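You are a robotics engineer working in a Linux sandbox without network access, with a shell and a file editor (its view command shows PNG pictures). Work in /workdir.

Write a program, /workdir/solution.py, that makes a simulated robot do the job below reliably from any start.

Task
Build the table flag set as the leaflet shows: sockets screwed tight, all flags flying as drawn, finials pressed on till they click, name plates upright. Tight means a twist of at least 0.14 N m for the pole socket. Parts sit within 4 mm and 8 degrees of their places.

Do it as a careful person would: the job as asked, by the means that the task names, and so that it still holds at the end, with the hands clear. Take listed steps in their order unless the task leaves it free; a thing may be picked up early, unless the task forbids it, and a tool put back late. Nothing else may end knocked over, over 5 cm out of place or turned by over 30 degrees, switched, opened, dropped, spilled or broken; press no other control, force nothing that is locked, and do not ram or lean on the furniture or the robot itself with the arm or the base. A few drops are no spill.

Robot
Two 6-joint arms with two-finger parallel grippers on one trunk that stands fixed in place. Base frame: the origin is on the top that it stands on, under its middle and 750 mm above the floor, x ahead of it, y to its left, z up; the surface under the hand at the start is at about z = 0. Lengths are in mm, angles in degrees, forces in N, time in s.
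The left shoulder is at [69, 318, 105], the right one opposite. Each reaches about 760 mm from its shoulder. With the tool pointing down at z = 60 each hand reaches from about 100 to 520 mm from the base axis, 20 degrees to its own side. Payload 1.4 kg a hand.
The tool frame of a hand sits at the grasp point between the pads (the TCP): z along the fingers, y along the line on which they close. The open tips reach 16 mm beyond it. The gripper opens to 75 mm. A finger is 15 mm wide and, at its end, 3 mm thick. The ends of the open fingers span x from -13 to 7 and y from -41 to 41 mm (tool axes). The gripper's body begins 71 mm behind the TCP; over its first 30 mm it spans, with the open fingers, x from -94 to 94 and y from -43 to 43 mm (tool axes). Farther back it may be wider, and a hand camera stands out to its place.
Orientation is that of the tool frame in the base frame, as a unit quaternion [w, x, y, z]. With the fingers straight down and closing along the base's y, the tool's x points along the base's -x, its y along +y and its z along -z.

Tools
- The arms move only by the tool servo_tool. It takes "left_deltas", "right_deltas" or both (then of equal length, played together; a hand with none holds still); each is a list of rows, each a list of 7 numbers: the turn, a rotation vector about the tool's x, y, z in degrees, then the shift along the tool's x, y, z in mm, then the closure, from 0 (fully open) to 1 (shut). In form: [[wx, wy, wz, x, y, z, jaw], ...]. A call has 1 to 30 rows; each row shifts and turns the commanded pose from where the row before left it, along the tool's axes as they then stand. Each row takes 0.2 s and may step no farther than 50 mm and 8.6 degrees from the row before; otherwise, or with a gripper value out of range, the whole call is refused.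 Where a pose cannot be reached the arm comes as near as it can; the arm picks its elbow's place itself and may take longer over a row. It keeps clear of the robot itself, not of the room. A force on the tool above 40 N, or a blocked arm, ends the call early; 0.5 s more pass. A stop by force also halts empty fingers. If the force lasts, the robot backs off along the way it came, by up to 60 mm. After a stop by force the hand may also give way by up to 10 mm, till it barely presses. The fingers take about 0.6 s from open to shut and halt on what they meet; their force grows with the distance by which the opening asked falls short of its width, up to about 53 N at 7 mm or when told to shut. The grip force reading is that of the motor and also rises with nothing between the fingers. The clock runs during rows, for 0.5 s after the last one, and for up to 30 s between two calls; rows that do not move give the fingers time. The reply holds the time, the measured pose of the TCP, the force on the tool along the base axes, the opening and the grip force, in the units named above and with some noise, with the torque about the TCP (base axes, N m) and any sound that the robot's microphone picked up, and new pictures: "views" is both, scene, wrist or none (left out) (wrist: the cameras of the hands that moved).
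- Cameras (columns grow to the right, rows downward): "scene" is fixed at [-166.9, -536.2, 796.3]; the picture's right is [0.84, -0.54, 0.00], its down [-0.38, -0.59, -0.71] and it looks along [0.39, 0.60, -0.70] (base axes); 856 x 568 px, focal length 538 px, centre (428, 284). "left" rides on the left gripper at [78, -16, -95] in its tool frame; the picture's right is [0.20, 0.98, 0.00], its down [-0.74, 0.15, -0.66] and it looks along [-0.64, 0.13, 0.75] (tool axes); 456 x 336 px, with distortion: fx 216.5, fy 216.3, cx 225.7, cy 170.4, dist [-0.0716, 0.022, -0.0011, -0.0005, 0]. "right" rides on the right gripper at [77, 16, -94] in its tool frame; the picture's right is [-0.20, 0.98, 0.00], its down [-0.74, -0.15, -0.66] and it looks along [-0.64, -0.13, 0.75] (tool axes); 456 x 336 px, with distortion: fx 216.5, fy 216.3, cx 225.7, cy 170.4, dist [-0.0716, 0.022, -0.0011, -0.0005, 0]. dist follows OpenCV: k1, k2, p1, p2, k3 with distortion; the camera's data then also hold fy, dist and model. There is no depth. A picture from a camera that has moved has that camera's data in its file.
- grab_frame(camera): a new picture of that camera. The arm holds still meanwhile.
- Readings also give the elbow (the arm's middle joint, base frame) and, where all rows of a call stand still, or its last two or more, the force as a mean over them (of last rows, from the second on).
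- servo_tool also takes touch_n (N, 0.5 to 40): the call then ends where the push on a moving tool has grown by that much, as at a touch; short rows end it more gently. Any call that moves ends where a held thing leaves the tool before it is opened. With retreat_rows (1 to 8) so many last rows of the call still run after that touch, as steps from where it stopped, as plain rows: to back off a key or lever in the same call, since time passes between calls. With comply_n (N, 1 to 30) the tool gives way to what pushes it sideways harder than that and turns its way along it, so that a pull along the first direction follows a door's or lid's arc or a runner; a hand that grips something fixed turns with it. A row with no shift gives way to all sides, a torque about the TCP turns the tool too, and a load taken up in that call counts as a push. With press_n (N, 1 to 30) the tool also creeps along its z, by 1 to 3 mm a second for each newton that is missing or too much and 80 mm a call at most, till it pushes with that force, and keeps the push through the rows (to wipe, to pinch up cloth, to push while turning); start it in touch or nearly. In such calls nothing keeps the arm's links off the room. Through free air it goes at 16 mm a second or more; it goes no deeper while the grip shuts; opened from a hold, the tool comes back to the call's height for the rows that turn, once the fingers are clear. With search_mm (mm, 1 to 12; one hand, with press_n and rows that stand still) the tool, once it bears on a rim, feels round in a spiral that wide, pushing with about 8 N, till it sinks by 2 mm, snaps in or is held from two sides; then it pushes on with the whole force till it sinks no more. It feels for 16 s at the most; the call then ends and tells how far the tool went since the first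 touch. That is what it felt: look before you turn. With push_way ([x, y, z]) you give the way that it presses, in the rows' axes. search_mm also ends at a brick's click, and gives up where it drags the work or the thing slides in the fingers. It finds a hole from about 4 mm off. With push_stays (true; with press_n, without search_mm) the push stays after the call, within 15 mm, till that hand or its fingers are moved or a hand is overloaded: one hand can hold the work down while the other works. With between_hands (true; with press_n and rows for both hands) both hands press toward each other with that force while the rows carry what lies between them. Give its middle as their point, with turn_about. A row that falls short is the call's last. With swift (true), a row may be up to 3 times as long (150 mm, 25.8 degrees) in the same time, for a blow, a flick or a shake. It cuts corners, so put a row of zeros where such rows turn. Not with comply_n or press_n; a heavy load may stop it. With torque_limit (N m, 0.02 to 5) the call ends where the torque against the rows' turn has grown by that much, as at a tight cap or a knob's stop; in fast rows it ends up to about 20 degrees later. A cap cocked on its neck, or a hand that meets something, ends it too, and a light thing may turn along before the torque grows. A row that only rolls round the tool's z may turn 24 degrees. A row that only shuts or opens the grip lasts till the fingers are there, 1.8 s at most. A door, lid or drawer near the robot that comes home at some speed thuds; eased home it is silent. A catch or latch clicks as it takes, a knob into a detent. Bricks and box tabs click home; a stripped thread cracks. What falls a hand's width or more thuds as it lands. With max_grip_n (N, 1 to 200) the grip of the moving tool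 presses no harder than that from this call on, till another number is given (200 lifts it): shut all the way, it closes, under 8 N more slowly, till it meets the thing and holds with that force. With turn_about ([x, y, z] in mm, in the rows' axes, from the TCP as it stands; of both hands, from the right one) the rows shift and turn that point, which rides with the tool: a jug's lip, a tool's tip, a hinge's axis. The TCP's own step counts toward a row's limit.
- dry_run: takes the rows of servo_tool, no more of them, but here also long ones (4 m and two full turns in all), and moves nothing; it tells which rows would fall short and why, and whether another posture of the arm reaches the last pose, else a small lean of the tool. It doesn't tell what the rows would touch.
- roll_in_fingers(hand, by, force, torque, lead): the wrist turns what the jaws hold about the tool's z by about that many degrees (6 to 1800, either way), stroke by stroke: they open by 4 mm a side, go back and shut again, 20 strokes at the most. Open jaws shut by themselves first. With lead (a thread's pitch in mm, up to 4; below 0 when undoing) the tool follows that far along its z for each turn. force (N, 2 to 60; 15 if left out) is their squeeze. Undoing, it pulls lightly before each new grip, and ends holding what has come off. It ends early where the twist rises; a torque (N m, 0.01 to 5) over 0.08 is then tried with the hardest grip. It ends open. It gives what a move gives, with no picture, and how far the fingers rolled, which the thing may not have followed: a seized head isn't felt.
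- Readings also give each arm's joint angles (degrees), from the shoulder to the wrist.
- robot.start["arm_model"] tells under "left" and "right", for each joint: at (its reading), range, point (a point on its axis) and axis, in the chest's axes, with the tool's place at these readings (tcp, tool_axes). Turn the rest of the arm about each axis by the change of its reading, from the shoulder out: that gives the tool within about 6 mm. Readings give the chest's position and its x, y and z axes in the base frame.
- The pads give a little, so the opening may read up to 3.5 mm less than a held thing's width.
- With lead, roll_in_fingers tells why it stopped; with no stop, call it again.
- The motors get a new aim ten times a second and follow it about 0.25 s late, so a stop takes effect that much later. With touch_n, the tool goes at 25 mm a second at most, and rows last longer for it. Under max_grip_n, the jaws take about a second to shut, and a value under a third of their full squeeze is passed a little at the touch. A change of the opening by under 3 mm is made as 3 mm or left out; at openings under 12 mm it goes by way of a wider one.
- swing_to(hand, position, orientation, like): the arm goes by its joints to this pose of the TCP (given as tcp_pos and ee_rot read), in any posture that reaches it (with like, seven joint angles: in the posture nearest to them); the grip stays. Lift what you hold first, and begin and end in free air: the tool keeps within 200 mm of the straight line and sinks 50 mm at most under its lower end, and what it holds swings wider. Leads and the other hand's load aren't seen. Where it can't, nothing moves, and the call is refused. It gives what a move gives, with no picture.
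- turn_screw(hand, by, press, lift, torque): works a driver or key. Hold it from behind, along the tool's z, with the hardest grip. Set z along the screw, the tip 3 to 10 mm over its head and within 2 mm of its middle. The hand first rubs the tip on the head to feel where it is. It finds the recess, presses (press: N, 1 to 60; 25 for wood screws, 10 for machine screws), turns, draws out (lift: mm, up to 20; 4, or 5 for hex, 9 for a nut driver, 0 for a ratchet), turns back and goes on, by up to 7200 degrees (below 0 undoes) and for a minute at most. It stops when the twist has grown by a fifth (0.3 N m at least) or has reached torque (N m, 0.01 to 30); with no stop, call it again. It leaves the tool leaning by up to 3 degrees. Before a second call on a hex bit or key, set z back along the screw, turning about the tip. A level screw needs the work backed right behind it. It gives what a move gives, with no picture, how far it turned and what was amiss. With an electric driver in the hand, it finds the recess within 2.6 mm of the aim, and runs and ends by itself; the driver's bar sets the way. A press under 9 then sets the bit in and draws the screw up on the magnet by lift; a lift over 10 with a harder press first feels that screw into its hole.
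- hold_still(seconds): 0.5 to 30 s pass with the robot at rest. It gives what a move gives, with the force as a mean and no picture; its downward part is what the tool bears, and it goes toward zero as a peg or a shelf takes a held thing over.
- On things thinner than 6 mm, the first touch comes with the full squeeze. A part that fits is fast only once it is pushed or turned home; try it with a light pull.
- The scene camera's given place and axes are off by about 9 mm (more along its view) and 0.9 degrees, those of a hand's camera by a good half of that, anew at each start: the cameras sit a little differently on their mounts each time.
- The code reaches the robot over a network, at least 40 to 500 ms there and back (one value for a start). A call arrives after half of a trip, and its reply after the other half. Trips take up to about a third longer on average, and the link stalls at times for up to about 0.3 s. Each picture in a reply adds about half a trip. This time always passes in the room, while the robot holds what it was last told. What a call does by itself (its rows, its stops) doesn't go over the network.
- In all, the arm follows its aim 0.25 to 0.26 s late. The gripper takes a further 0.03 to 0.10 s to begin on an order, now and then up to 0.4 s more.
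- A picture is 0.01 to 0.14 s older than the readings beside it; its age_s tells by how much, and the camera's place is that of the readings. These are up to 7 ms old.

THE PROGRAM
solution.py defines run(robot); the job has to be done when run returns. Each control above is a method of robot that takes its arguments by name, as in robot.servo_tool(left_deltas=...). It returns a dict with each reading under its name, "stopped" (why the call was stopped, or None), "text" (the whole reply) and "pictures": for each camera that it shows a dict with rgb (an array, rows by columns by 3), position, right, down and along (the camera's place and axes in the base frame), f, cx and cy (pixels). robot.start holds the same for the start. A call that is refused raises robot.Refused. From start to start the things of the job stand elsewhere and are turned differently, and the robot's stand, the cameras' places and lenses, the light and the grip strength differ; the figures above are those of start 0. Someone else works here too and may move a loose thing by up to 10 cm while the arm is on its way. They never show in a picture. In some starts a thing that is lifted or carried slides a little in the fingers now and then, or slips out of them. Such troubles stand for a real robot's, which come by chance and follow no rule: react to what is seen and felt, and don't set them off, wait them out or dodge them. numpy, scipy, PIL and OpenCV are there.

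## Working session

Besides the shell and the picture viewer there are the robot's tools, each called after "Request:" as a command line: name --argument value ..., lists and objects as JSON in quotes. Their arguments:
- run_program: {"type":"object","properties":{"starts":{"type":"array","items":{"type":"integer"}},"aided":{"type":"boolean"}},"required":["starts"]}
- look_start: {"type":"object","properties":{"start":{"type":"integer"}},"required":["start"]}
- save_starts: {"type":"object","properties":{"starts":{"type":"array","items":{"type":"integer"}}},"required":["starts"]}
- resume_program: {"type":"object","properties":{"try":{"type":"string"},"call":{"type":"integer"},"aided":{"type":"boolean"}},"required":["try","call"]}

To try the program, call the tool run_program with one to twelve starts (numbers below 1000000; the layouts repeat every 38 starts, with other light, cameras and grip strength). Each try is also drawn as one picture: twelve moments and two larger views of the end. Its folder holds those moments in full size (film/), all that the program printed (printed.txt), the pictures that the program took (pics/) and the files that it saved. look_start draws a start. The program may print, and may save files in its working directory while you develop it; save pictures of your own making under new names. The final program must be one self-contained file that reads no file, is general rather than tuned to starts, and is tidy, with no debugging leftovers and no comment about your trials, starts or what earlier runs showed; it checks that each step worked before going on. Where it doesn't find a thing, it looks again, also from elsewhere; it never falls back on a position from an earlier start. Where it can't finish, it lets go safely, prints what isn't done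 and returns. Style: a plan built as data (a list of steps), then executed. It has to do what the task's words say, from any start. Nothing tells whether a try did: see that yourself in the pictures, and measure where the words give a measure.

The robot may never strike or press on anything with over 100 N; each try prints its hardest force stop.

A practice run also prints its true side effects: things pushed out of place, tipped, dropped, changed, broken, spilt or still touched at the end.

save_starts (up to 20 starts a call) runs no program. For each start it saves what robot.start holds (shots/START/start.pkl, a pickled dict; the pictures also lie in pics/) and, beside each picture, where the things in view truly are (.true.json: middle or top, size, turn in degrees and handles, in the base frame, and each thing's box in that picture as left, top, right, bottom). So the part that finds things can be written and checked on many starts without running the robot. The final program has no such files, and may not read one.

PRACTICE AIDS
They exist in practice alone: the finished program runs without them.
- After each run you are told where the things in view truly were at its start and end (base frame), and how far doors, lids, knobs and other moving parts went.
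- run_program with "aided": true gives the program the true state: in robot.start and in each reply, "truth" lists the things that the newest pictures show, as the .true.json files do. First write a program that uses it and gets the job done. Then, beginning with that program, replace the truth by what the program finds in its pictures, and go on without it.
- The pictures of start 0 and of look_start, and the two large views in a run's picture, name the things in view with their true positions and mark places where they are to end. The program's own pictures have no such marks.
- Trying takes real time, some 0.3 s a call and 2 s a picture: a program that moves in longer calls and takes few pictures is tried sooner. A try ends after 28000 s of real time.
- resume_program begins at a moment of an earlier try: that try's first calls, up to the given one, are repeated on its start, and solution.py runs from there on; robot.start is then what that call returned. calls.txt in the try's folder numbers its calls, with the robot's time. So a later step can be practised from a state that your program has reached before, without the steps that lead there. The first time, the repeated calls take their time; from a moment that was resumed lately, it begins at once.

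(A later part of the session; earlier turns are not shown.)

```bash
cd /workdir && cat > verify.py <<'EOF'
# verify.py RUN : the last known truth of each part against its place (aided runs)
import sys,glob,pickle,numpy as np
STUDS=((-135,18),(-30,18),(75,18)); SLOTS=((-95,-30),(110,-30))
w=lambda a:(a+180)%360-180
for d in sorted(glob.glob(f'/workdir/runs/{sys.argv[1]}*')):
    try: L=pickle.load(open(d+'/log.pkl','rb'))['calls']
    except Exception: continue
    last={}; base=None
    for n,k,r in L:
        for t in r.get('truth') or []:
            if t['name']=='flag set base': base=t
        if not base: continue
        a=np.radians(base['yaw']); R=np.array([[np.cos(a),np.sin(a)],[-np.sin(a),np.cos(a)]])
        for t in r.get('truth') or []:
            if 'yaw' not in t: continue
            p=R@(np.array(t['centre'][:2])-base['centre'][:2]); nm=t['name']
            if nm in('flag pole','pole socket','finial'):
                k=int(np.argmin([np.hypot(*(p-s)) for s in STUDS])); e=p-STUDS[k]
                if np.hypot(*e)<15 and t['centre'][2]>30: last[nm[-6:].strip(),k]=(e,t['centre'][2],t['tilt'],None)
            elif nm.endswith(' flag'):
                k='cog'.index(nm[0]); last['flag',k]=(p-STUDS[k]-(45,0),t['centre'][2],t['tilt'],w(t['yaw']-base['yaw']))
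            elif 'name plate' in nm:
                k='cg'.index(nm[0]); last['plate',k]=(p-SLOTS[k],t['centre'][2],t['tilt'],w(2*(t['yaw']-base['yaw']))/2)
    Z={'socket':41,'g pole':115,'flag':146,'finial':199,'plate':39}; bad=[]
    for nm,z in Z.items():
        for k in range(2 if nm=='plate' else 3):
            if (nm,k) not in last: bad.append(f'{nm}{k} missing'); continue
            e,h,tilt,yaw=last[nm,k]
            if abs(h-z)>1 or tilt>(0 if nm in('socket','plate') else 5) or abs(yaw or 0)>5 or np.hypot(*e)>(8 if nm in('finial','flag') else 5): bad.append(f'{nm}{k} {e.round()} z{h:.0f} tilt{tilt} yaw{yaw}')
    print(d.split('/')[-1],'flags',[int(last['flag',k][3]) for k in range(3) if ('flag',k) in last],'OK' if not bad else bad[:5])
EOF
python verify.py 043
```

```text
043_start63 flags [3, 1, -2] OK
043_start67 flags [1, -1, -2] OK
043_start68 flags [2, 0, 2] OK
043_start69 flags [166, 49, -2] ['g pole1 missing', 'g pole2 missing', 'flag0 [463.  97.] z10 tilt98 yaw166.0', 'flag1 [242. -90.] z9 tilt91 yaw49.0', 'flag2 [131.   7.] z37 tilt1 yaw-2.0']
043_start72 flags [1, 0, -3] OK
043_start86 flags [46, 0, 0] ['flag0 [-12.  31.] z146 tilt4 yaw46.0', 'plate0 [ 4. -0.] z44 tilt6 yaw0.0']
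043_start87 flags [-1, -1, -1] OK
043_start88 flags [116, -124, -161] ['socket1 [ 0. -3.] z68 tilt1 yawNone', 'socket2 missing', 'g pole0 missing', 'g pole1 missing', 'g pole2 missing']
043_start89 flags [1, 2, 0] ['plate0 [ 1. -2.] z39 tilt8 yaw0.0']
043_start90 flags [0, 2, 0] OK
043_start91 flags [3, 3, 1] OK
043_start92 flags [1, 0, -3] OK
```

```bash
cd /workdir && ./seg.sh 043_start89 723 45 170; python -c "
from tt import *
track('043_start89','china name',723,900)"; grep -h "stances" runs/043_start*/out.txt | cut -c1-140
```

```text
== ck 723 clock 2010 cpu 131 next 0 stand the China plate in its slot
## stand the China plate in its slot 0
China plate scores 0.65 0.91 (known 0.65 0.91), 3.3 mm from where it was, lean 1
move: right cost 3.5 w 3.8 grasp at [-4.91 0. 31.73] tilt 20 goal [269.26 102.28 22.87] lean 4
confirmed 0.08 0.62 [ 0.08 0.24 0.01 0.16 0.17 -0.12]
flag board seen 0.85 0.86 [-1.58 0.91 0.41] [-0.05 0.17 -0.18]
pick miss [-1.5 -0.13 -1.32 0.02 0.34 0.03]
in hand: width 3.0 support 0.94 n 36 [ 0.72 0.11 0.09 -0.22 -0.94 -0. ] [0.64 0.2 0.93 0.27 1.32 0.26]
flag board seen 0.81 0.83 [-1.37 0.55 0.37] [-0.12 0.16 -0.21]
move: right cost 2.6 w 3.8 grasp at [-7.13 -0.13 30.22] tilt 19 goal [269.26 102.28 22.87] lean 4
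in hand: width 3.0 support 0.59 n 37 [-0.05 -0.18 0.36 0.08 0.92 -0.24] [0.66 0.28 0.95 0.36 1.45 0.4 ]
base seen 0.10 0.91 [-0.53 -0.94 0.8 ] [-0.16 0.1 0.03]
in hand: width 3.0 support 0.60 n 37 [ 0.01 0.16 -0.02 0.42 0.11 0.16] [0.66 0.24 0.94 0.31 1.41 0.34]
base seen 0.10 0.91 [-0.12 -0.57 -0.02] [-0.05 -0.14 0.11]
peck [0. 0.] above [ 0.23 -0.09 3.61] reached [ 0.66 -0.19 -6.12] [ 0.66 -0.19 -6.12] [ 0.6 -0.9 2.1]
slid 6 -0.6903949818161976 [-44.31 -0.43 -0.27]
pushed to (1.5, 4, 7.0) [ 0.68 0.05 -0.81] [-7.21 2.69 -0.7 ] 3.4
pushed to (2.5, 4, 4) [ 0.23 -0.06 -0.88] [-4.8 1.61 -0.55] 3.4
pushed to (3, 4, 1) [-0.22 0.38 -0.98] [-1.56 0.38 -0.27] 3.4
pushed to (4, 3, -1, 2) [-0.6 0.35 -1.18] [ 0.48 -0.33 -0.84] 3.4
pushed to (4, 2, -1, -2) [-0.5 -0.02 -0.59] [ 0.63 -0.49 1.01] 3.4
pushed to (7, 0, 0) [-0.89 -0.16 -1.73] [ 0.49 -0.38 0.26] 3.4
base seen 0.25 0.94 [ 0.46 0.09 -0.79] [ 0.02 -0.05 -0.11]
base seen 0.34 0.73 [ 4.29 -0.03 -1.06] [0.19 0.01 0.06]
stances [71 43 61 39 12 30 44 14 39] way [-0.11 0.86 0.5 ]
== ck 764 clock 2115 cpu 134 next 0 stand the Germany plate in its slot
## stand the Germany plate in its slot 0
Germany plate scores 0.86 0.86 (known 0.86 0.86), 2.8 mm from where it was, lean 4
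move: right cost 4.2 w 3.8 grasp at [-3.66 0. 32.48] tilt 10 goal [201.18 -92.61 23.1 ] lean 4
confirmed 0.99 0.99 [ 0.69 -0.61 0.62 -1.38 -1.12 -0.26]
flag board seen 0.90 0.89 [-2.06 0.5 -0.01] [-0.07 0.13 -0.18]
pick miss [-1.21 0.2 -0.57 0.03 0.26 0.08]
in hand: width 3.1 support 0.87 n 34 [ 0.37 -0.18 0.39 0.09 -0.9 0.03] [0.52 0.2 1.02 0.27 1.44 0.29]
flag board seen 0.90 0.89 [-1.74 0.47 0.3 ] [-0.1 0.12 -0.09]
move: right cost 3.3 w 3.8 grasp at [-5. 0.19 30.45] tilt 9 goal [201.18 -92.61 23.1 ] lean 4
in hand: width 3.1 support 0.98 n 35 [ 0.02 0.07 0.14 0.31 2.15 -0.01] [0.49 0.2 1.02 0.25 1.18 0.27]
base seen 0.44 0.93 [1.01 0.45 0.58] [ 0.14 -0.3 0.04]
in hand: width 3.1 support 0.99 n 34 [ 0.13 -0.01 0.01 -0.12 -0.12 -0. ] [0.53 0.2 1.01 0.26 1.21 0.27]
base seen 0.40 0.90 [ 0.22 0. -0.26] [-0.08 0.16 -0.26]
peck [0. 0.] above [0.38 0.15 2.58] reached [ 0.99 -0.14 -6.59] [ 0.99 -0.14 -6.59] [ 1.1 -0.2 2.1]
slid 6 0.3505463994128917 [-45.35 -1.02 3.81]
pushed to (1.5, 4, 7.0) [-0.08 -0.92 1.58] [-7.41 2.69 -0.42] 3.4
pushed to (2.5, 4, 4) [ 0.11 0.1 -1.71] [-5.01 1.58 -0.37] 3.4
pushed to (3, 4, 1) [-0.33 0.45 -1.7 ] [-2.03 0.5 -0.37] 3.4
pushed to (4, 3, -1, 2) [-0.69 0.41 -1.79] [ 0. -0.07 -1.24] 3.4
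728 (348, -385, 25, 0, 0); 740 (347, -383, 58, 0, 1); 743 (273, 104, 69, 70, 7); 746 (272, 103, 53, 70, 7); 760 (270, 100, 39, 69, 8); 
    stances [78 59 89 48 39 54 38 51 49] way [-0.05  0.73  0.69]
    stances [81 53 52 51 34 27 58 40 32] way [-0.15  0.82  0.56]
    stances [107  54  94  83  51  75  86  54  73] way [-0.02  0.44  0.9 ]
    stances [80 58 64 49 23 47 57 22 46] way [0.09 0.85 0.52]
    stances [94 63 84 66 54 68 68 57 64] way [0.06 0.91 0.42]
    stances [95 84 81 75 67 55 77 68 56] way [-0.15 -0.9   0.4 ]
    stances [85 63 48 51 38 31 54 38 35] way [ 0.1  -0.83  0.56]
    stances [82 56 44 44 23 32 45 30 37] way [-0.24 -0.84  0.48]
    stances [99 74 81 73 56 61 71 66 50] way [-0.4  -0.78  0.48]
    stances [40 52 54 41 35 32 50 42 61] way [ 0.12 -0.87  0.48]
    stances [85 84 70 80 62 73 86 71 78] way [-0.03 -0.79  0.61]
    stances [103  85  83  76  63  74  75  62  74] way [-0.12 -0.77  0.63]
    stances [63 28 39 45 13 23 73 11 45] way [-0.16  0.86  0.49]
    stances [80 20 53 42 16 15 47 15 29] way [-0.08  0.87  0.49]
    stances [69 44 69 57 59 55 72 66 58] way [ 0.01 -0.84  0.54]
    stances [90 85 81 74 69 58 71 62 62] way [ 0.13 -0.82  0.55]
    stances [71 43 61 39 12 30 44 14 39] way [-0.11  0.86  0.5 ]
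    stances [105  62  92  76  47  83  75  45  71] way [-0.3   0.65  0.7 ]
    stances [86 37 62 37 16 32 57 24 42] way [-0.03  0.83  0.56]
    stances [102  69 101  80  51  85  65  58  78] way [-0.11  0.8   0.59]
    stances [76 39 69 33 19 42 46 15 50] way [-0.13  0.85  0.52]
    stances [105  67  98  74  56  79  82  65  79] way [0.01 0.81 0.59]
    stances [89 53 70 33 19 31 48 15 36] way [0.01 0.92 0.38]
    stances [108  58 100  81  56  81  76  52  82] way [-0.26  0.67  0.7 ]
```

```bash
cd /workdir && ./seg.sh 043_start86 799 50 170; python -c "
from tt import *
track('043_start86','china name',799,1000);track('043_start86','germany name',799,1000)"
```

```text
== ck 799 clock 2145 cpu 154 next 0 stand the China plate in its slot
## stand the China plate in its slot 0
China plate scores 0.74 0.78 (known 0.74 0.78), 2.5 mm from where it was, lean 3
move: right cost 4.3 w 3.8 grasp at [10.34 0. 32.48] tilt 10 goal [164.65 -4.62 22.62] lean 4
confirmed 0.56 0.86 [-0.36 -0.03 -0.23 0.19 0.31 0.01]
flag board seen 0.87 0.91 [-1.51 -0.49 -0.4 ] [ 0.27 -0.58 -0.25]
pick miss [-0.34 -0.38 -1.61 0.11 0.09 -0.09]
in hand: width 3.1 support 0.95 n 40 [ 2.26 0.21 0.17 -0.46 -0.75 0.08] [0.41 0.24 0.97 0.26 0.81 0.22]
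flag board seen 0.84 0.93 [-0.47 -1.07 -0.87] [ 0.26 -0.54 0.03]
move: right cost 3.0 w 3.8 grasp at [ 7.99 -0.25 30.17] tilt 9 goal [164.65 -4.62 22.62] lean 4
in hand: width 3.1 support 0.91 n 41 [-0.76 0.09 -0.16 0.19 1.67 -0.2 ] [0.44 0.23 0.98 0.26 0.96 0.25]
base seen 0.10 0.91 [ 1.21 -0.39 0.07] [-0.02 -0.05 0.03]
in hand: width 3.1 support 0.88 n 41 [-0.18 -0.1 0.02 -0.23 -1.07 0. ] [0.43 0.24 0.97 0.26 0.86 0.23]
base seen 0.10 0.91 [-0.96 0.14 -0.27] [-0.03 -0.03 0.07]
peck [0. 0.] above [ 0.82 -0.46 2.46] reached [ 0.87 0.19 -5.92] [ 0.87 0.19 -5.92] [0.4 0.6 1.2]
EXP short slide
slid -8 -7.796900505639719 [-37.2 0.24 2.01]
pushed to (1.5, 4, 7.0) [5.82 0.35 0.04] [3.56 6.01 0.78] 3.4
pushed to (2.5, 4, 4) [ 5.35 -0.07 1.18] [2.6 3.78 0.44] 3.4
pushed to (3, 4, 1) [ 4.54 -0.14 5.33] [0.87 1.26 0.06] 3.4
pushed to (4, 3, -1, 2) [ 4.37 -0.73 7.4 ] [-0.21 -0.62 -1.24] 3.4
pushed to (4, 2, -1, -2) [4.26 1.12 7.65] [-1.2 -0.64 0.76] 3.4
pushed to (7, 0, 0) [ 3.33 -0.56 5.87] [-0.81 -0.67 -0.25] 3.4
base seen 0.19 0.93 [ 1.2 -0.25 0.14] [-0.11 -0.01 -0.18]
base seen 0.06 0.40 [ 1.2 3.44 -1.06] [ 0.11 -0.09 0. ]
stances [40 52 54 41 35 32 50 42 61] way [ 0.12 -0.87 0.48]
China plate scores 0.84 0.88 (known 0.84 0.88), 5.3 mm from where it was, lean 6
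China plate scores 0.78 0.85 (known 0.78 0.85), 4.9 mm from where it was, lean 6
base seen 0.09 0.82 [ 0.59 0.21 -0.4 ] [ 0.39 -0. 0.38]
in seat? China plate 8.787668995677858 [ 5.2 -0.19 3.7 ]
in seat? China plate 8.787668995677858 [ 5.2 -0.19 3.7 ]
TROUBLE at call 847 []
stand the China plate in its slot: the China plate is not in its seat
== ck 847 clock 2261 cpu 159 next 0 stand the Germany plate in its slot
## stand the Germany plate in its slot 0
Germany plate scores 0.96 0.96 (known 0.96 0.96), 1.7 mm from where it was, lean 1
move: right cost 2.0 w 3.8 grasp at [-2.31 0. 33. ] tilt 0 goal [ 346.13 -104.08 21.54] lean 4
confirmed 1.00 1.00 [-0.05 0.35 0.04 -0.12 0.1 -0.05]
flag board seen 0.92 0.89 [-2.3 -0.19 -0.57] [ 0.22 -0.63 0.11]
pick miss [-0.33 0.21 -1.39 0.08 0.19 0.09]
in hand: width 3.1 support 0.94 n 32 [ 0.73 0.19 -0.1 0.29 -1.18 0.06] [0.43 0.23 1.03 0.28 1.12 0.33]
flag board seen 0.91 0.87 [-1.9 -0.82 -0.4 ] [ 0.25 -0.65 -0.1 ]
move: right cost 1.6 w 3.8 grasp at [-3.16 -0.15 31.18] tilt 1 goal [ 346.13 -104.08 21.54] lean 4
in hand: width 3.1 support 0.97 n 32 [ 0.21 -0.22 0.47 -0.27 -0.53 -0.06] [0.39 0.23 1.03 0.28 0.97 0.31]
base seen 0.10 0.92 [-1.66 -1.26 1.57] [-0.24 0.07 -0.26]
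in hand: width 3.1 support 0.98 n 32 [0.07 0.01 0.05 0.16 0.29 0.03] [0.38 0.23 1.03 0.28 0.98 0.31]
base seen 0.09 0.87 [0.02 0.52 0.1 ] [0.03 0.04 0.04]
peck [0. 0.] above [-0.11 -0.18 2.35] reached [-1.52 -0.32 -9.38] [-1.52 -0.32 -9.38] [2.2 0.6 2.2]
EXP short slide
slid -8 -6.593451100270656 [-38.41 -0.23 -0.45]
802 (348, -385, 25, 0, 0); 813 (347, -385, 58, 0, 3); 815 (172, -8, 68, -28, 8); 817 (175, -7, 57, -28, 9); 833 (174, -5, 44, -28, 6); 
802 (348, -350, 25, 0, 0); 859 (348, -351, 57, 0, 0); 861 (356, -102, 68, -28, 7); 864 (354, -103, 54, -28, 7); 877 (354, -100, 44, -28, 6); 900 (351, -98, 39, -28, 0); 
```

```bash
cd /workdir && python -c "
from tt import *
print([c for c in vcalls('043_start89') if 740<c<766],[c for c in vcalls('043_start86') if 815<c<848])"; python vv.py 043_start89 "China plate" 70 3 746 760 763; cp v/a.png v/b.png; python - <<'EOF'
import pickle
L=pickle.load(open('/workdir/runs/043_start89/log.pkl','rb'))['calls']
for i,(n,k,r) in enumerate(L):
    if 745<=i<=764: print(i,n,{a:(len(b) if isinstance(b,list) else b) for a,b in k.items()},r.get('right_tcp_pos'),r.get('right_gripper_width'),r.get('right_wrist_force'))
EOF
```

```text
[743, 746, 760, 764] [817, 833, 837, 839, 843, 847]
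745 dry_run {'left_deltas': 13} None None None
746 servo_tool {'left_deltas': 13} [267.8, -418.9, 320.9] 75.0 [0.5, 0.1, 0.6]
747 servo_tool {'left_deltas': 1, 'views': 'wrist'} [267.8, -418.9, 320.9] 75.0 [0.8, 0.2, 1.0]
748 servo_tool {'left_deltas': 2} [267.7, -418.8, 320.8] 75.0 [0.7, -0.1, 0.9]
749 dry_run {'left_deltas': 18} None None None
750 servo_tool {'left_deltas': 18} [267.6, -418.8, 320.7] 75.0 [0.9, 0.5, 0.8]
751 servo_tool {'left_deltas': 1, 'views': 'wrist'} [267.6, -418.8, 320.7] 75.0 [1.1, 0.1, 1.2]
752 servo_tool {'left_deltas': 5} [267.6, -418.8, 320.7] 75.0 [0.8, -0.4, 1.3]
753 servo_tool {'left_deltas': 9} [267.5, -418.8, 320.6] 75.0 [1.1, 0.0, 0.7]
754 servo_tool {'left_deltas': 5} [267.5, -418.8, 320.6] 75.0 [0.9, 0.7, 1.2]
755 servo_tool {'left_deltas': 2, 'max_grip_n': 25} [267.5, -418.8, 320.6] 75.0 [1.0, 0.2, 0.3]
756 servo_tool {'left_deltas': 5} [267.4, -418.8, 320.6] 75.0 [1.0, -1.2, 0.3]
757 servo_tool {'left_deltas': 1, 'views': 'wrist'} [267.4, -418.8, 320.6] 75.0 [0.7, -0.3, 0.4]
758 dry_run {'left_deltas': 29} None None None
759 servo_tool {'left_deltas': 29} [267.3, -418.8, 320.5] 75.0 [1.4, 0.6, 0.1]
760 swing_to {'hand': 'left', 'position': 3, 'like': 7, 'orientation': 4} [267.3, -418.8, 320.5] 75.0 [1.4, 0.6, 0.5]
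761 servo_tool {'left_deltas': 9} [267.3, -418.8, 320.5] 75.0 [1.1, -0.4, 1.1]
762 servo_tool {'left_deltas': 1, 'views': 'wrist'} [267.3, -418.8, 320.5] 75.0 [1.0, 0.8, 0.2]
763 dry_run {'right_deltas': 24} None None None
764 servo_tool {'right_deltas': 24} [255.6, 85.2, 222.1] 75.0 [1.2, 0.0, 2.7]Traceback (most recent call last):
  File "/workdir/vv.py", line 19, in <module>
    v=vload(run,c); ts=[t for t in v.things if kind in t.kind.name]
  File "/workdir/vv.py", line 7, in vload
    d=pickle.load(open(f'/workdir/runs/{run}/views/{call:04d}.pkl','rb')); v=unpack(d); v.things=[Thing(KINDS[n],p) for n,p,h in d['things']]; v.held=next((t for t,x in zip(v.things,d['things']) if x[2]),None); return v
                  ~~~~^^^^^^^^^^^^^^^^^^^^^^^^^^^^^^^^^^^^^^^^^^^^^^^^^^
FileNotFoundError: [Errno 2] No such file or directory: '/workdir/runs/043_start89/views/0763.pkl'
```

View /workdir/v/b.png

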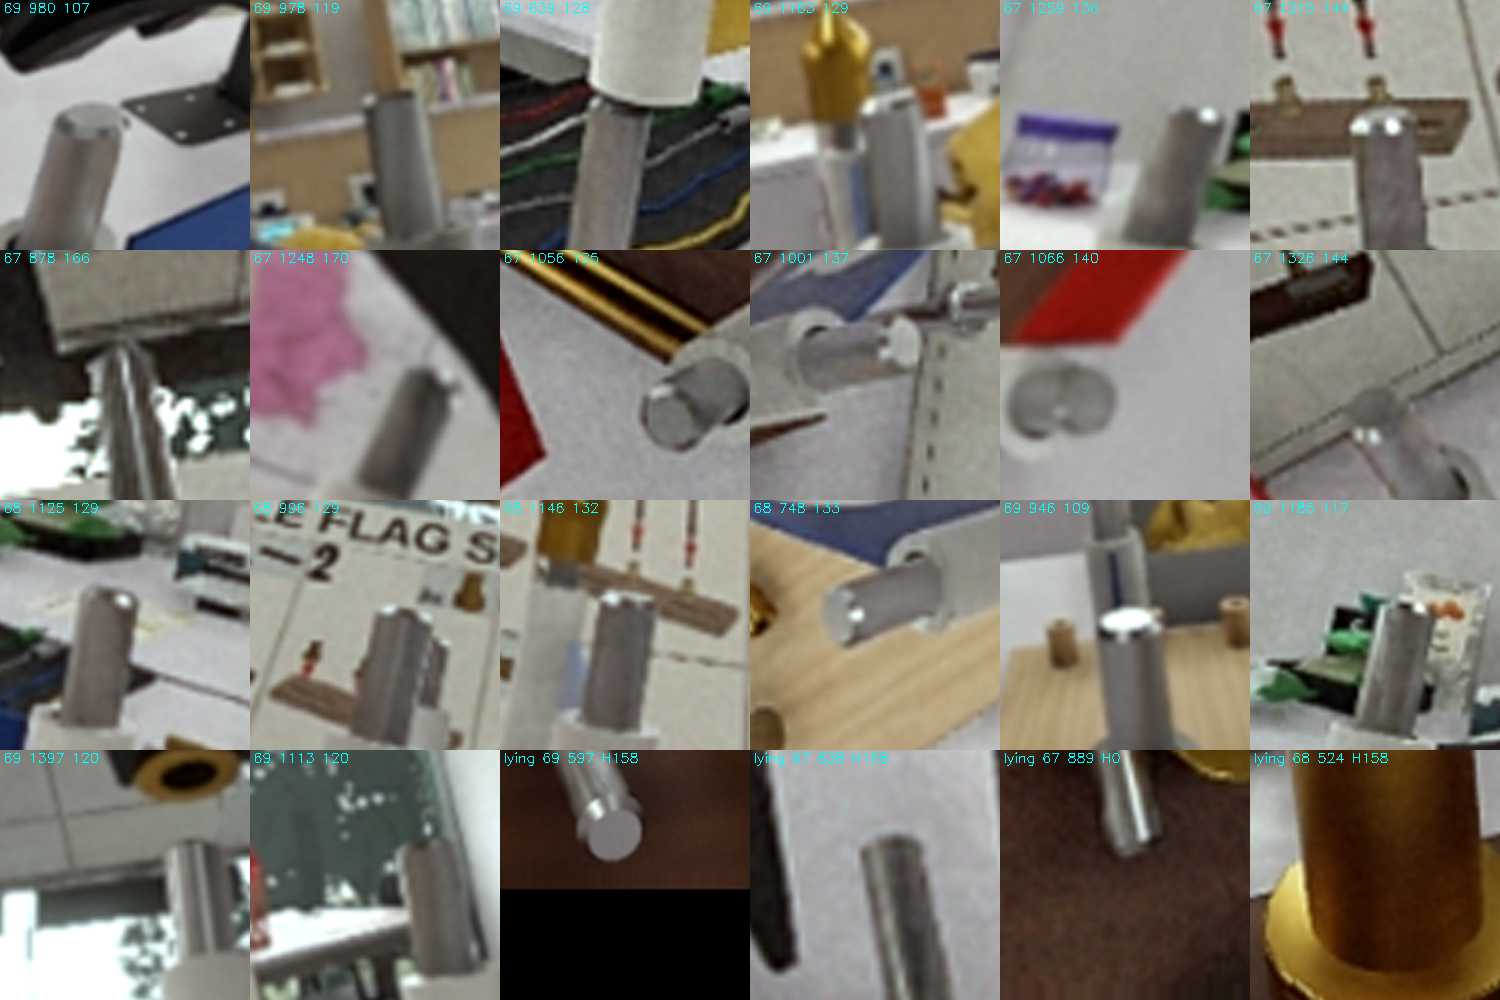

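```bash
cd /workdir && python vv.py 043_start89 "China plate" 70 3 746 760 764; cp v/a.png v/b.png; cat dev.py | head -60
```

```text
# development helpers, appended to the program in practice runs only
import pickle,time,sys,os,glob,json,io,traceback
np.set_printoptions(precision=2,suppress=True,linewidth=170)
class Logged:
    def __init__(s,robot): s.r=robot; s.start=robot.start; s.Refused=robot.Refused; s.log=[]; s.n=0; s.last=robot.start; s.truth=robot.start.get('truth')
    def __getattr__(s,name):
        if name.startswith('__'): raise AttributeError(name)
        def f(**k):
            r=getattr(s.r,name)(**k)
            if name!='dry_run': s.n+=1; s.last=r
            if r.get('truth'): s.truth=r['truth']
            s.log.append((name,k,{a:b for a,b in r.items() if a!='pictures'})); return r
        return f
_look=Arm.look
def _logged_look(self):
    v=_look(self); v.call=self.robot.n; v.clock=self.reply['clock']; save_view(v,self); return v
Arm.look=_logged_look
def save_view(v,arm):
    d={k:getattr(v,k) for k in ('side','read','way','width','camera','tool','gains','call','clock')}; d['png']=cv2.imencode('.png',v.rgb)[1]
    d['things']=[(t.kind.name,t.pose.copy(),t is arm.held) for t in CELL[0].things[3:]] if CELL else []; d['truth']=arm.robot.truth
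    os.makedirs('views',exist_ok=True); pickle.dump(d,open(f'views/{v.call:04d}.pkl','wb'))
CELL=[]
def _named():
    out={}
    for k,v in globals().items():
        if isinstance(v,type) and v.__module__==Arm.__module__ or isinstance(v,(Kind,Thing,Grips)): out[k]=v
        elif isinstance(v,(tuple,list)) and v and isinstance(v[0],(Kind,Thing,Grips)): out.update({f'{k}{i}':x for i,x in enumerate(v)})
    return out
def checkpoint(cell,index,label,state=None):
    ids={id(v):k for k,v in _named().items()}; ids[id(cell.robot)]='robot'
    class P(pickle.Pickler):
        def persistent_id(s,o): return ids.get(id(o))
    r=cell.robot.last
    for a in cell.arms: a.reply={k:v for k,v in a.reply.items() if k!='pictures'}
    with open(f'ck_{cell.robot.n:04d}.pkl','wb') as f:
        pickle.dump((r['clock'],list(r['left_joint angles'])+list(r['right_joint angles']),cell.robot.n,index,label),f); P(f).dump((cell,state))
    print(f'== ck {cell.robot.n} clock {r["clock"]:.0f} cpu {time.process_time():.0f} next {index} {label}')
def restore(robot):
    r=robot.start; me=np.array(list(r['left_joint angles'])+list(r['right_joint angles'])); best=None
    for fn in sorted(glob.glob('/workdir/runs/*/ck_*.pkl')):
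        try: c,q,n,i,l=pickle.load(open(fn,'rb'))
        except Exception: continue
        d=abs(c-r['clock'])*.2+np.abs(me-q).max()
        if best is None or d<=best[0]: best=(d,fn)
    named=_named(); named['robot']=robot
    class U(pickle.Unpickler):
        def persistent_load(s,k): return named[k]
    with open(best[1],'rb') as f:
        c,q,n,i,l=pickle.load(f); cell,state=U(f).load()
    robot.n=n; print('resumed',best,i,l)
    for a in cell.arms: a.riders=getattr(a,'riders',{}); a.take_readings(r)
    cell.busy=None
    for t in cell.things: t.pose=twist(untwist(t.pose))
    return cell,i,state
def begin(robot):
    robot=Logged(robot)
    cell,i,state=restore(robot) if robot.start['clock']>5 else (Cell(robot),0,None)
    CELL.append(cell); return cell,i,state
def finish(cell):
    pickle.dump(dict(calls=cell.robot.log),open('log.pkl','wb')); print('end clock',cell.robot.last['clock'],'cpu',round(time.process_time()),'calls',cell.robot.n)
```

View /workdir/v/b.png

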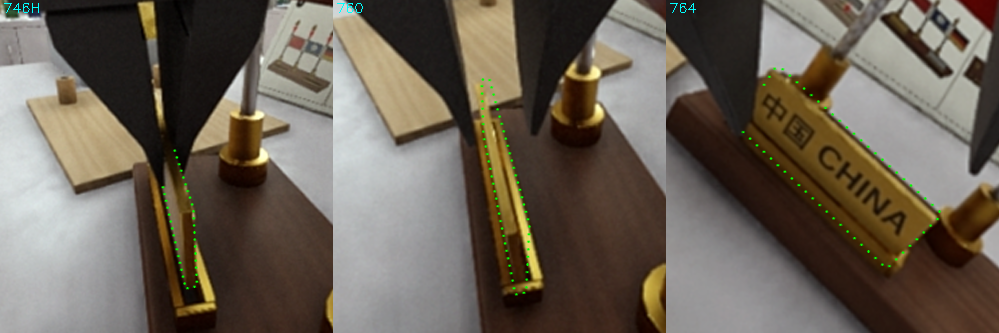

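```bash
cd /workdir && ./seg.sh 043_start88 196 60 190; grep -n "" runs/043_start88/calls.txt | sed -n '260,270p' | cut -c1-260
```

```text
== ck 196 clock 629 cpu 84 next 0 screw the office socket tight
## screw the office socket tight 0
socket scores 0.81 0.86 (known 0.81 0.86), 1.3 mm from where it was, lean 102
move: left cost 14.1 w 38 grasp at [-9.5 -1.86 19. ] tilt 90 goal [300.69 61.49 14.13] lean 90
confirmed 0.86 0.91 [-0.07 0.06 -0.16 -0.96 -0.1 0.33]
pole board seen 0.83 0.86 [-0.91 0.14 1.06] [-0. 0.16 -0.26]
pick miss [ 2.49 -0.19 2.16 -0.07 -0.33 0.27]
in hand: width 37.9 support 0.93 n 142 [ 0.32 -0.1 0.88 0.18 -0.92 0.4 ] [0.16 0.09 0.32 0.37 1.78 0.24]
pole board seen 0.81 0.87 [-0.96 -0.05 1.63] [-0.02 0.17 -0.18]
move: left cost 8.8 w 38 grasp at [-10.59 -2.04 18.88] tilt 90 goal [300.69 61.49 14.13] lean 90
in hand: width 37.9 support 0.92 n 140 [0.35 0.06 0.23 0.31 1.94 0.03] [0.29 0.09 0.23 0.28 2.14 0.35]
set down miss [-2.24 1.95 0.07 0.31 0.54 0.19]
socket scores 0.79 0.95 (known 0.79 0.95), 4.7 mm from where it was, lean 102
move: left cost 4.8 w 17.3 grasp at [-10.35 0. 41.08] tilt 60 goal [280.8 -25.2 22.82] lean 0
confirmed 0.68 0.93 [-0.3 0.19 0.33 -0.28 0.42 -0.31]
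pick miss [-0.4 0.85 1.61 -0.21 -0.28 0.01]
in hand: width 16.7 support 0.86 n 121 [ 0.74 -0.19 0.68 -0.11 -0.16 0.03] [0.27 0.14 0.52 0.48 0.34 0.93]
move: left cost 0.5 w 17.3 grasp at [-9.31 -0.18 41.95] tilt 60 goal [280.8 -25.2 22.82] lean 0
in hand: width 16.7 support 0.81 n 129 [ 1.02 -0.21 2.28 0.17 1.07 0.06] [0.26 0.13 0.52 0.5 0.3 0.93]
base seen 0.63 0.86 [ 0.24 -0.37 -0.56] [0.08 0.15 0.05]
in hand: width 16.7 support 0.81 n 128 [-0.09 0.03 -0.2 0.08 1.54 0.13] [0.24 0.13 0.53 0.44 0.33 0.94]
base seen 0.66 0.85 [-1.1 -1.23 -0.07] [ 0.05 -0.01 -0.2 ]
peck [0. 0.] above [-0.13 -0.52 2.52] reached [-1.55 -2.13 1.51] [-1.57 -2.77 1.5 ] [1.4 1.1 3.6]
peck [0.25 1. ] above [-0.25 1.18 2.44] reached [-1.13 -0.92 1.66] [-1.56 -1.27 1.62] [-1.1 0.2 3.9]
in hand: width 16.2 support 0.80 n 126 [-0.43 -0.06 -0.24 -0.9 -0.24 -0.02] [0.24 0.13 0.55 0.47 0.34 0.94]
side view 0.56 n 302 [ 1.27 4.14 -6.14] way [-0.34 -0.9 0.28]
side view 0.67 n 222 [-8.87 0.74 -0.66] way [-0.86 0.21 0.46]
TROUBLE at call 265 []
screw the office socket tight: the right arm finds no free way
in hand: width 16.2 support 0.81 n 123 [-0.18 0.17 -0.37 2.04 0.19 -0.12] [0.24 0.13 0.55 0.45 0.33 0.94]
TROUBLE at call 268 []
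back off: the right arm was stopped: the pose is out of its reach
== ck 268 clock 805 cpu 103 next 0 screw the Germany socket tight
## screw the Germany socket tight 0
move: left cost 1.0 w 17.3 grasp at [-8.78 -0.38 40.7 ] tilt 58 goal [384.89 -24.5 22.09] lean 0
TROUBLE at call 274 []
screw the Germany socket tight: the right arm finds no free way
in hand: width 16.2 support 0.79 n 126 [ 0.12 -0.09 0.32 -0.52 -0.32 0.13] [0.24 0.13 0.55 0.54 0.34 0.93]
TROUBLE at call 276 []
back off: the right arm was stopped: the pose is out of its reach
== ck 276 clock 815 cpu 105 next 0 screw the office socket tight
## screw the office socket tight 1
move: left cost 2.9 w 17.3 grasp at [-8.69 -0.4 40.35] tilt 58 goal [279.92 -26.77 22.2 ] lean 0
TROUBLE at call 282 []
screw the office socket tight: the right arm finds no free way
in hand: width 16.2 support 0.79 n 124 [ 0. 0.03 -0. 0.3 0.09 -0.02] [0.24 0.13 0.55 0.56 0.33 0.94]
TROUBLE at call 284 []
back off: the right arm was stopped: the pose is out of its reach
TROUBLE at call 290 []
put the part down: the right arm finds no free way
== ck 290 clock 833 cpu 108 next 0 screw the Germany socket tight
## screw the Germany socket tight 1
move: left cost 4.1 w 17.3 grasp at [-8.68 -0.41 40.36] tilt 58 goal [384.89 -24.5 22.09] lean 0
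TROUBLE at call 296 []
screw the Germany socket tight: the right arm finds no free way
in hand: width 16.2 support 0.80 n 123 [-0.13 0.09 -0.32 0.35 0.27 -0.02] [0.24 0.14 0.55 0.49 0.33 0.94]
TROUBLE at call 298 []
back off: the right arm was stopped: the pose is out of its reach
TROUBLE at call 304 []
put the part down: the right arm finds no free way
260:260 658.7 s dry_run
261:261 660.6 s servo_tool
262:262 661.5 s servo_tool
263:263 663.4 s servo_tool
264:264 665.9 s servo_tool
265:265 668.4 s servo_tool
266:266 670.0 s servo_tool
267:267 671.9 s servo_tool
268:268 673.6 s servo_tool
269:269 674.5 s servo_tool
270:270 677.5 s swing_to
```

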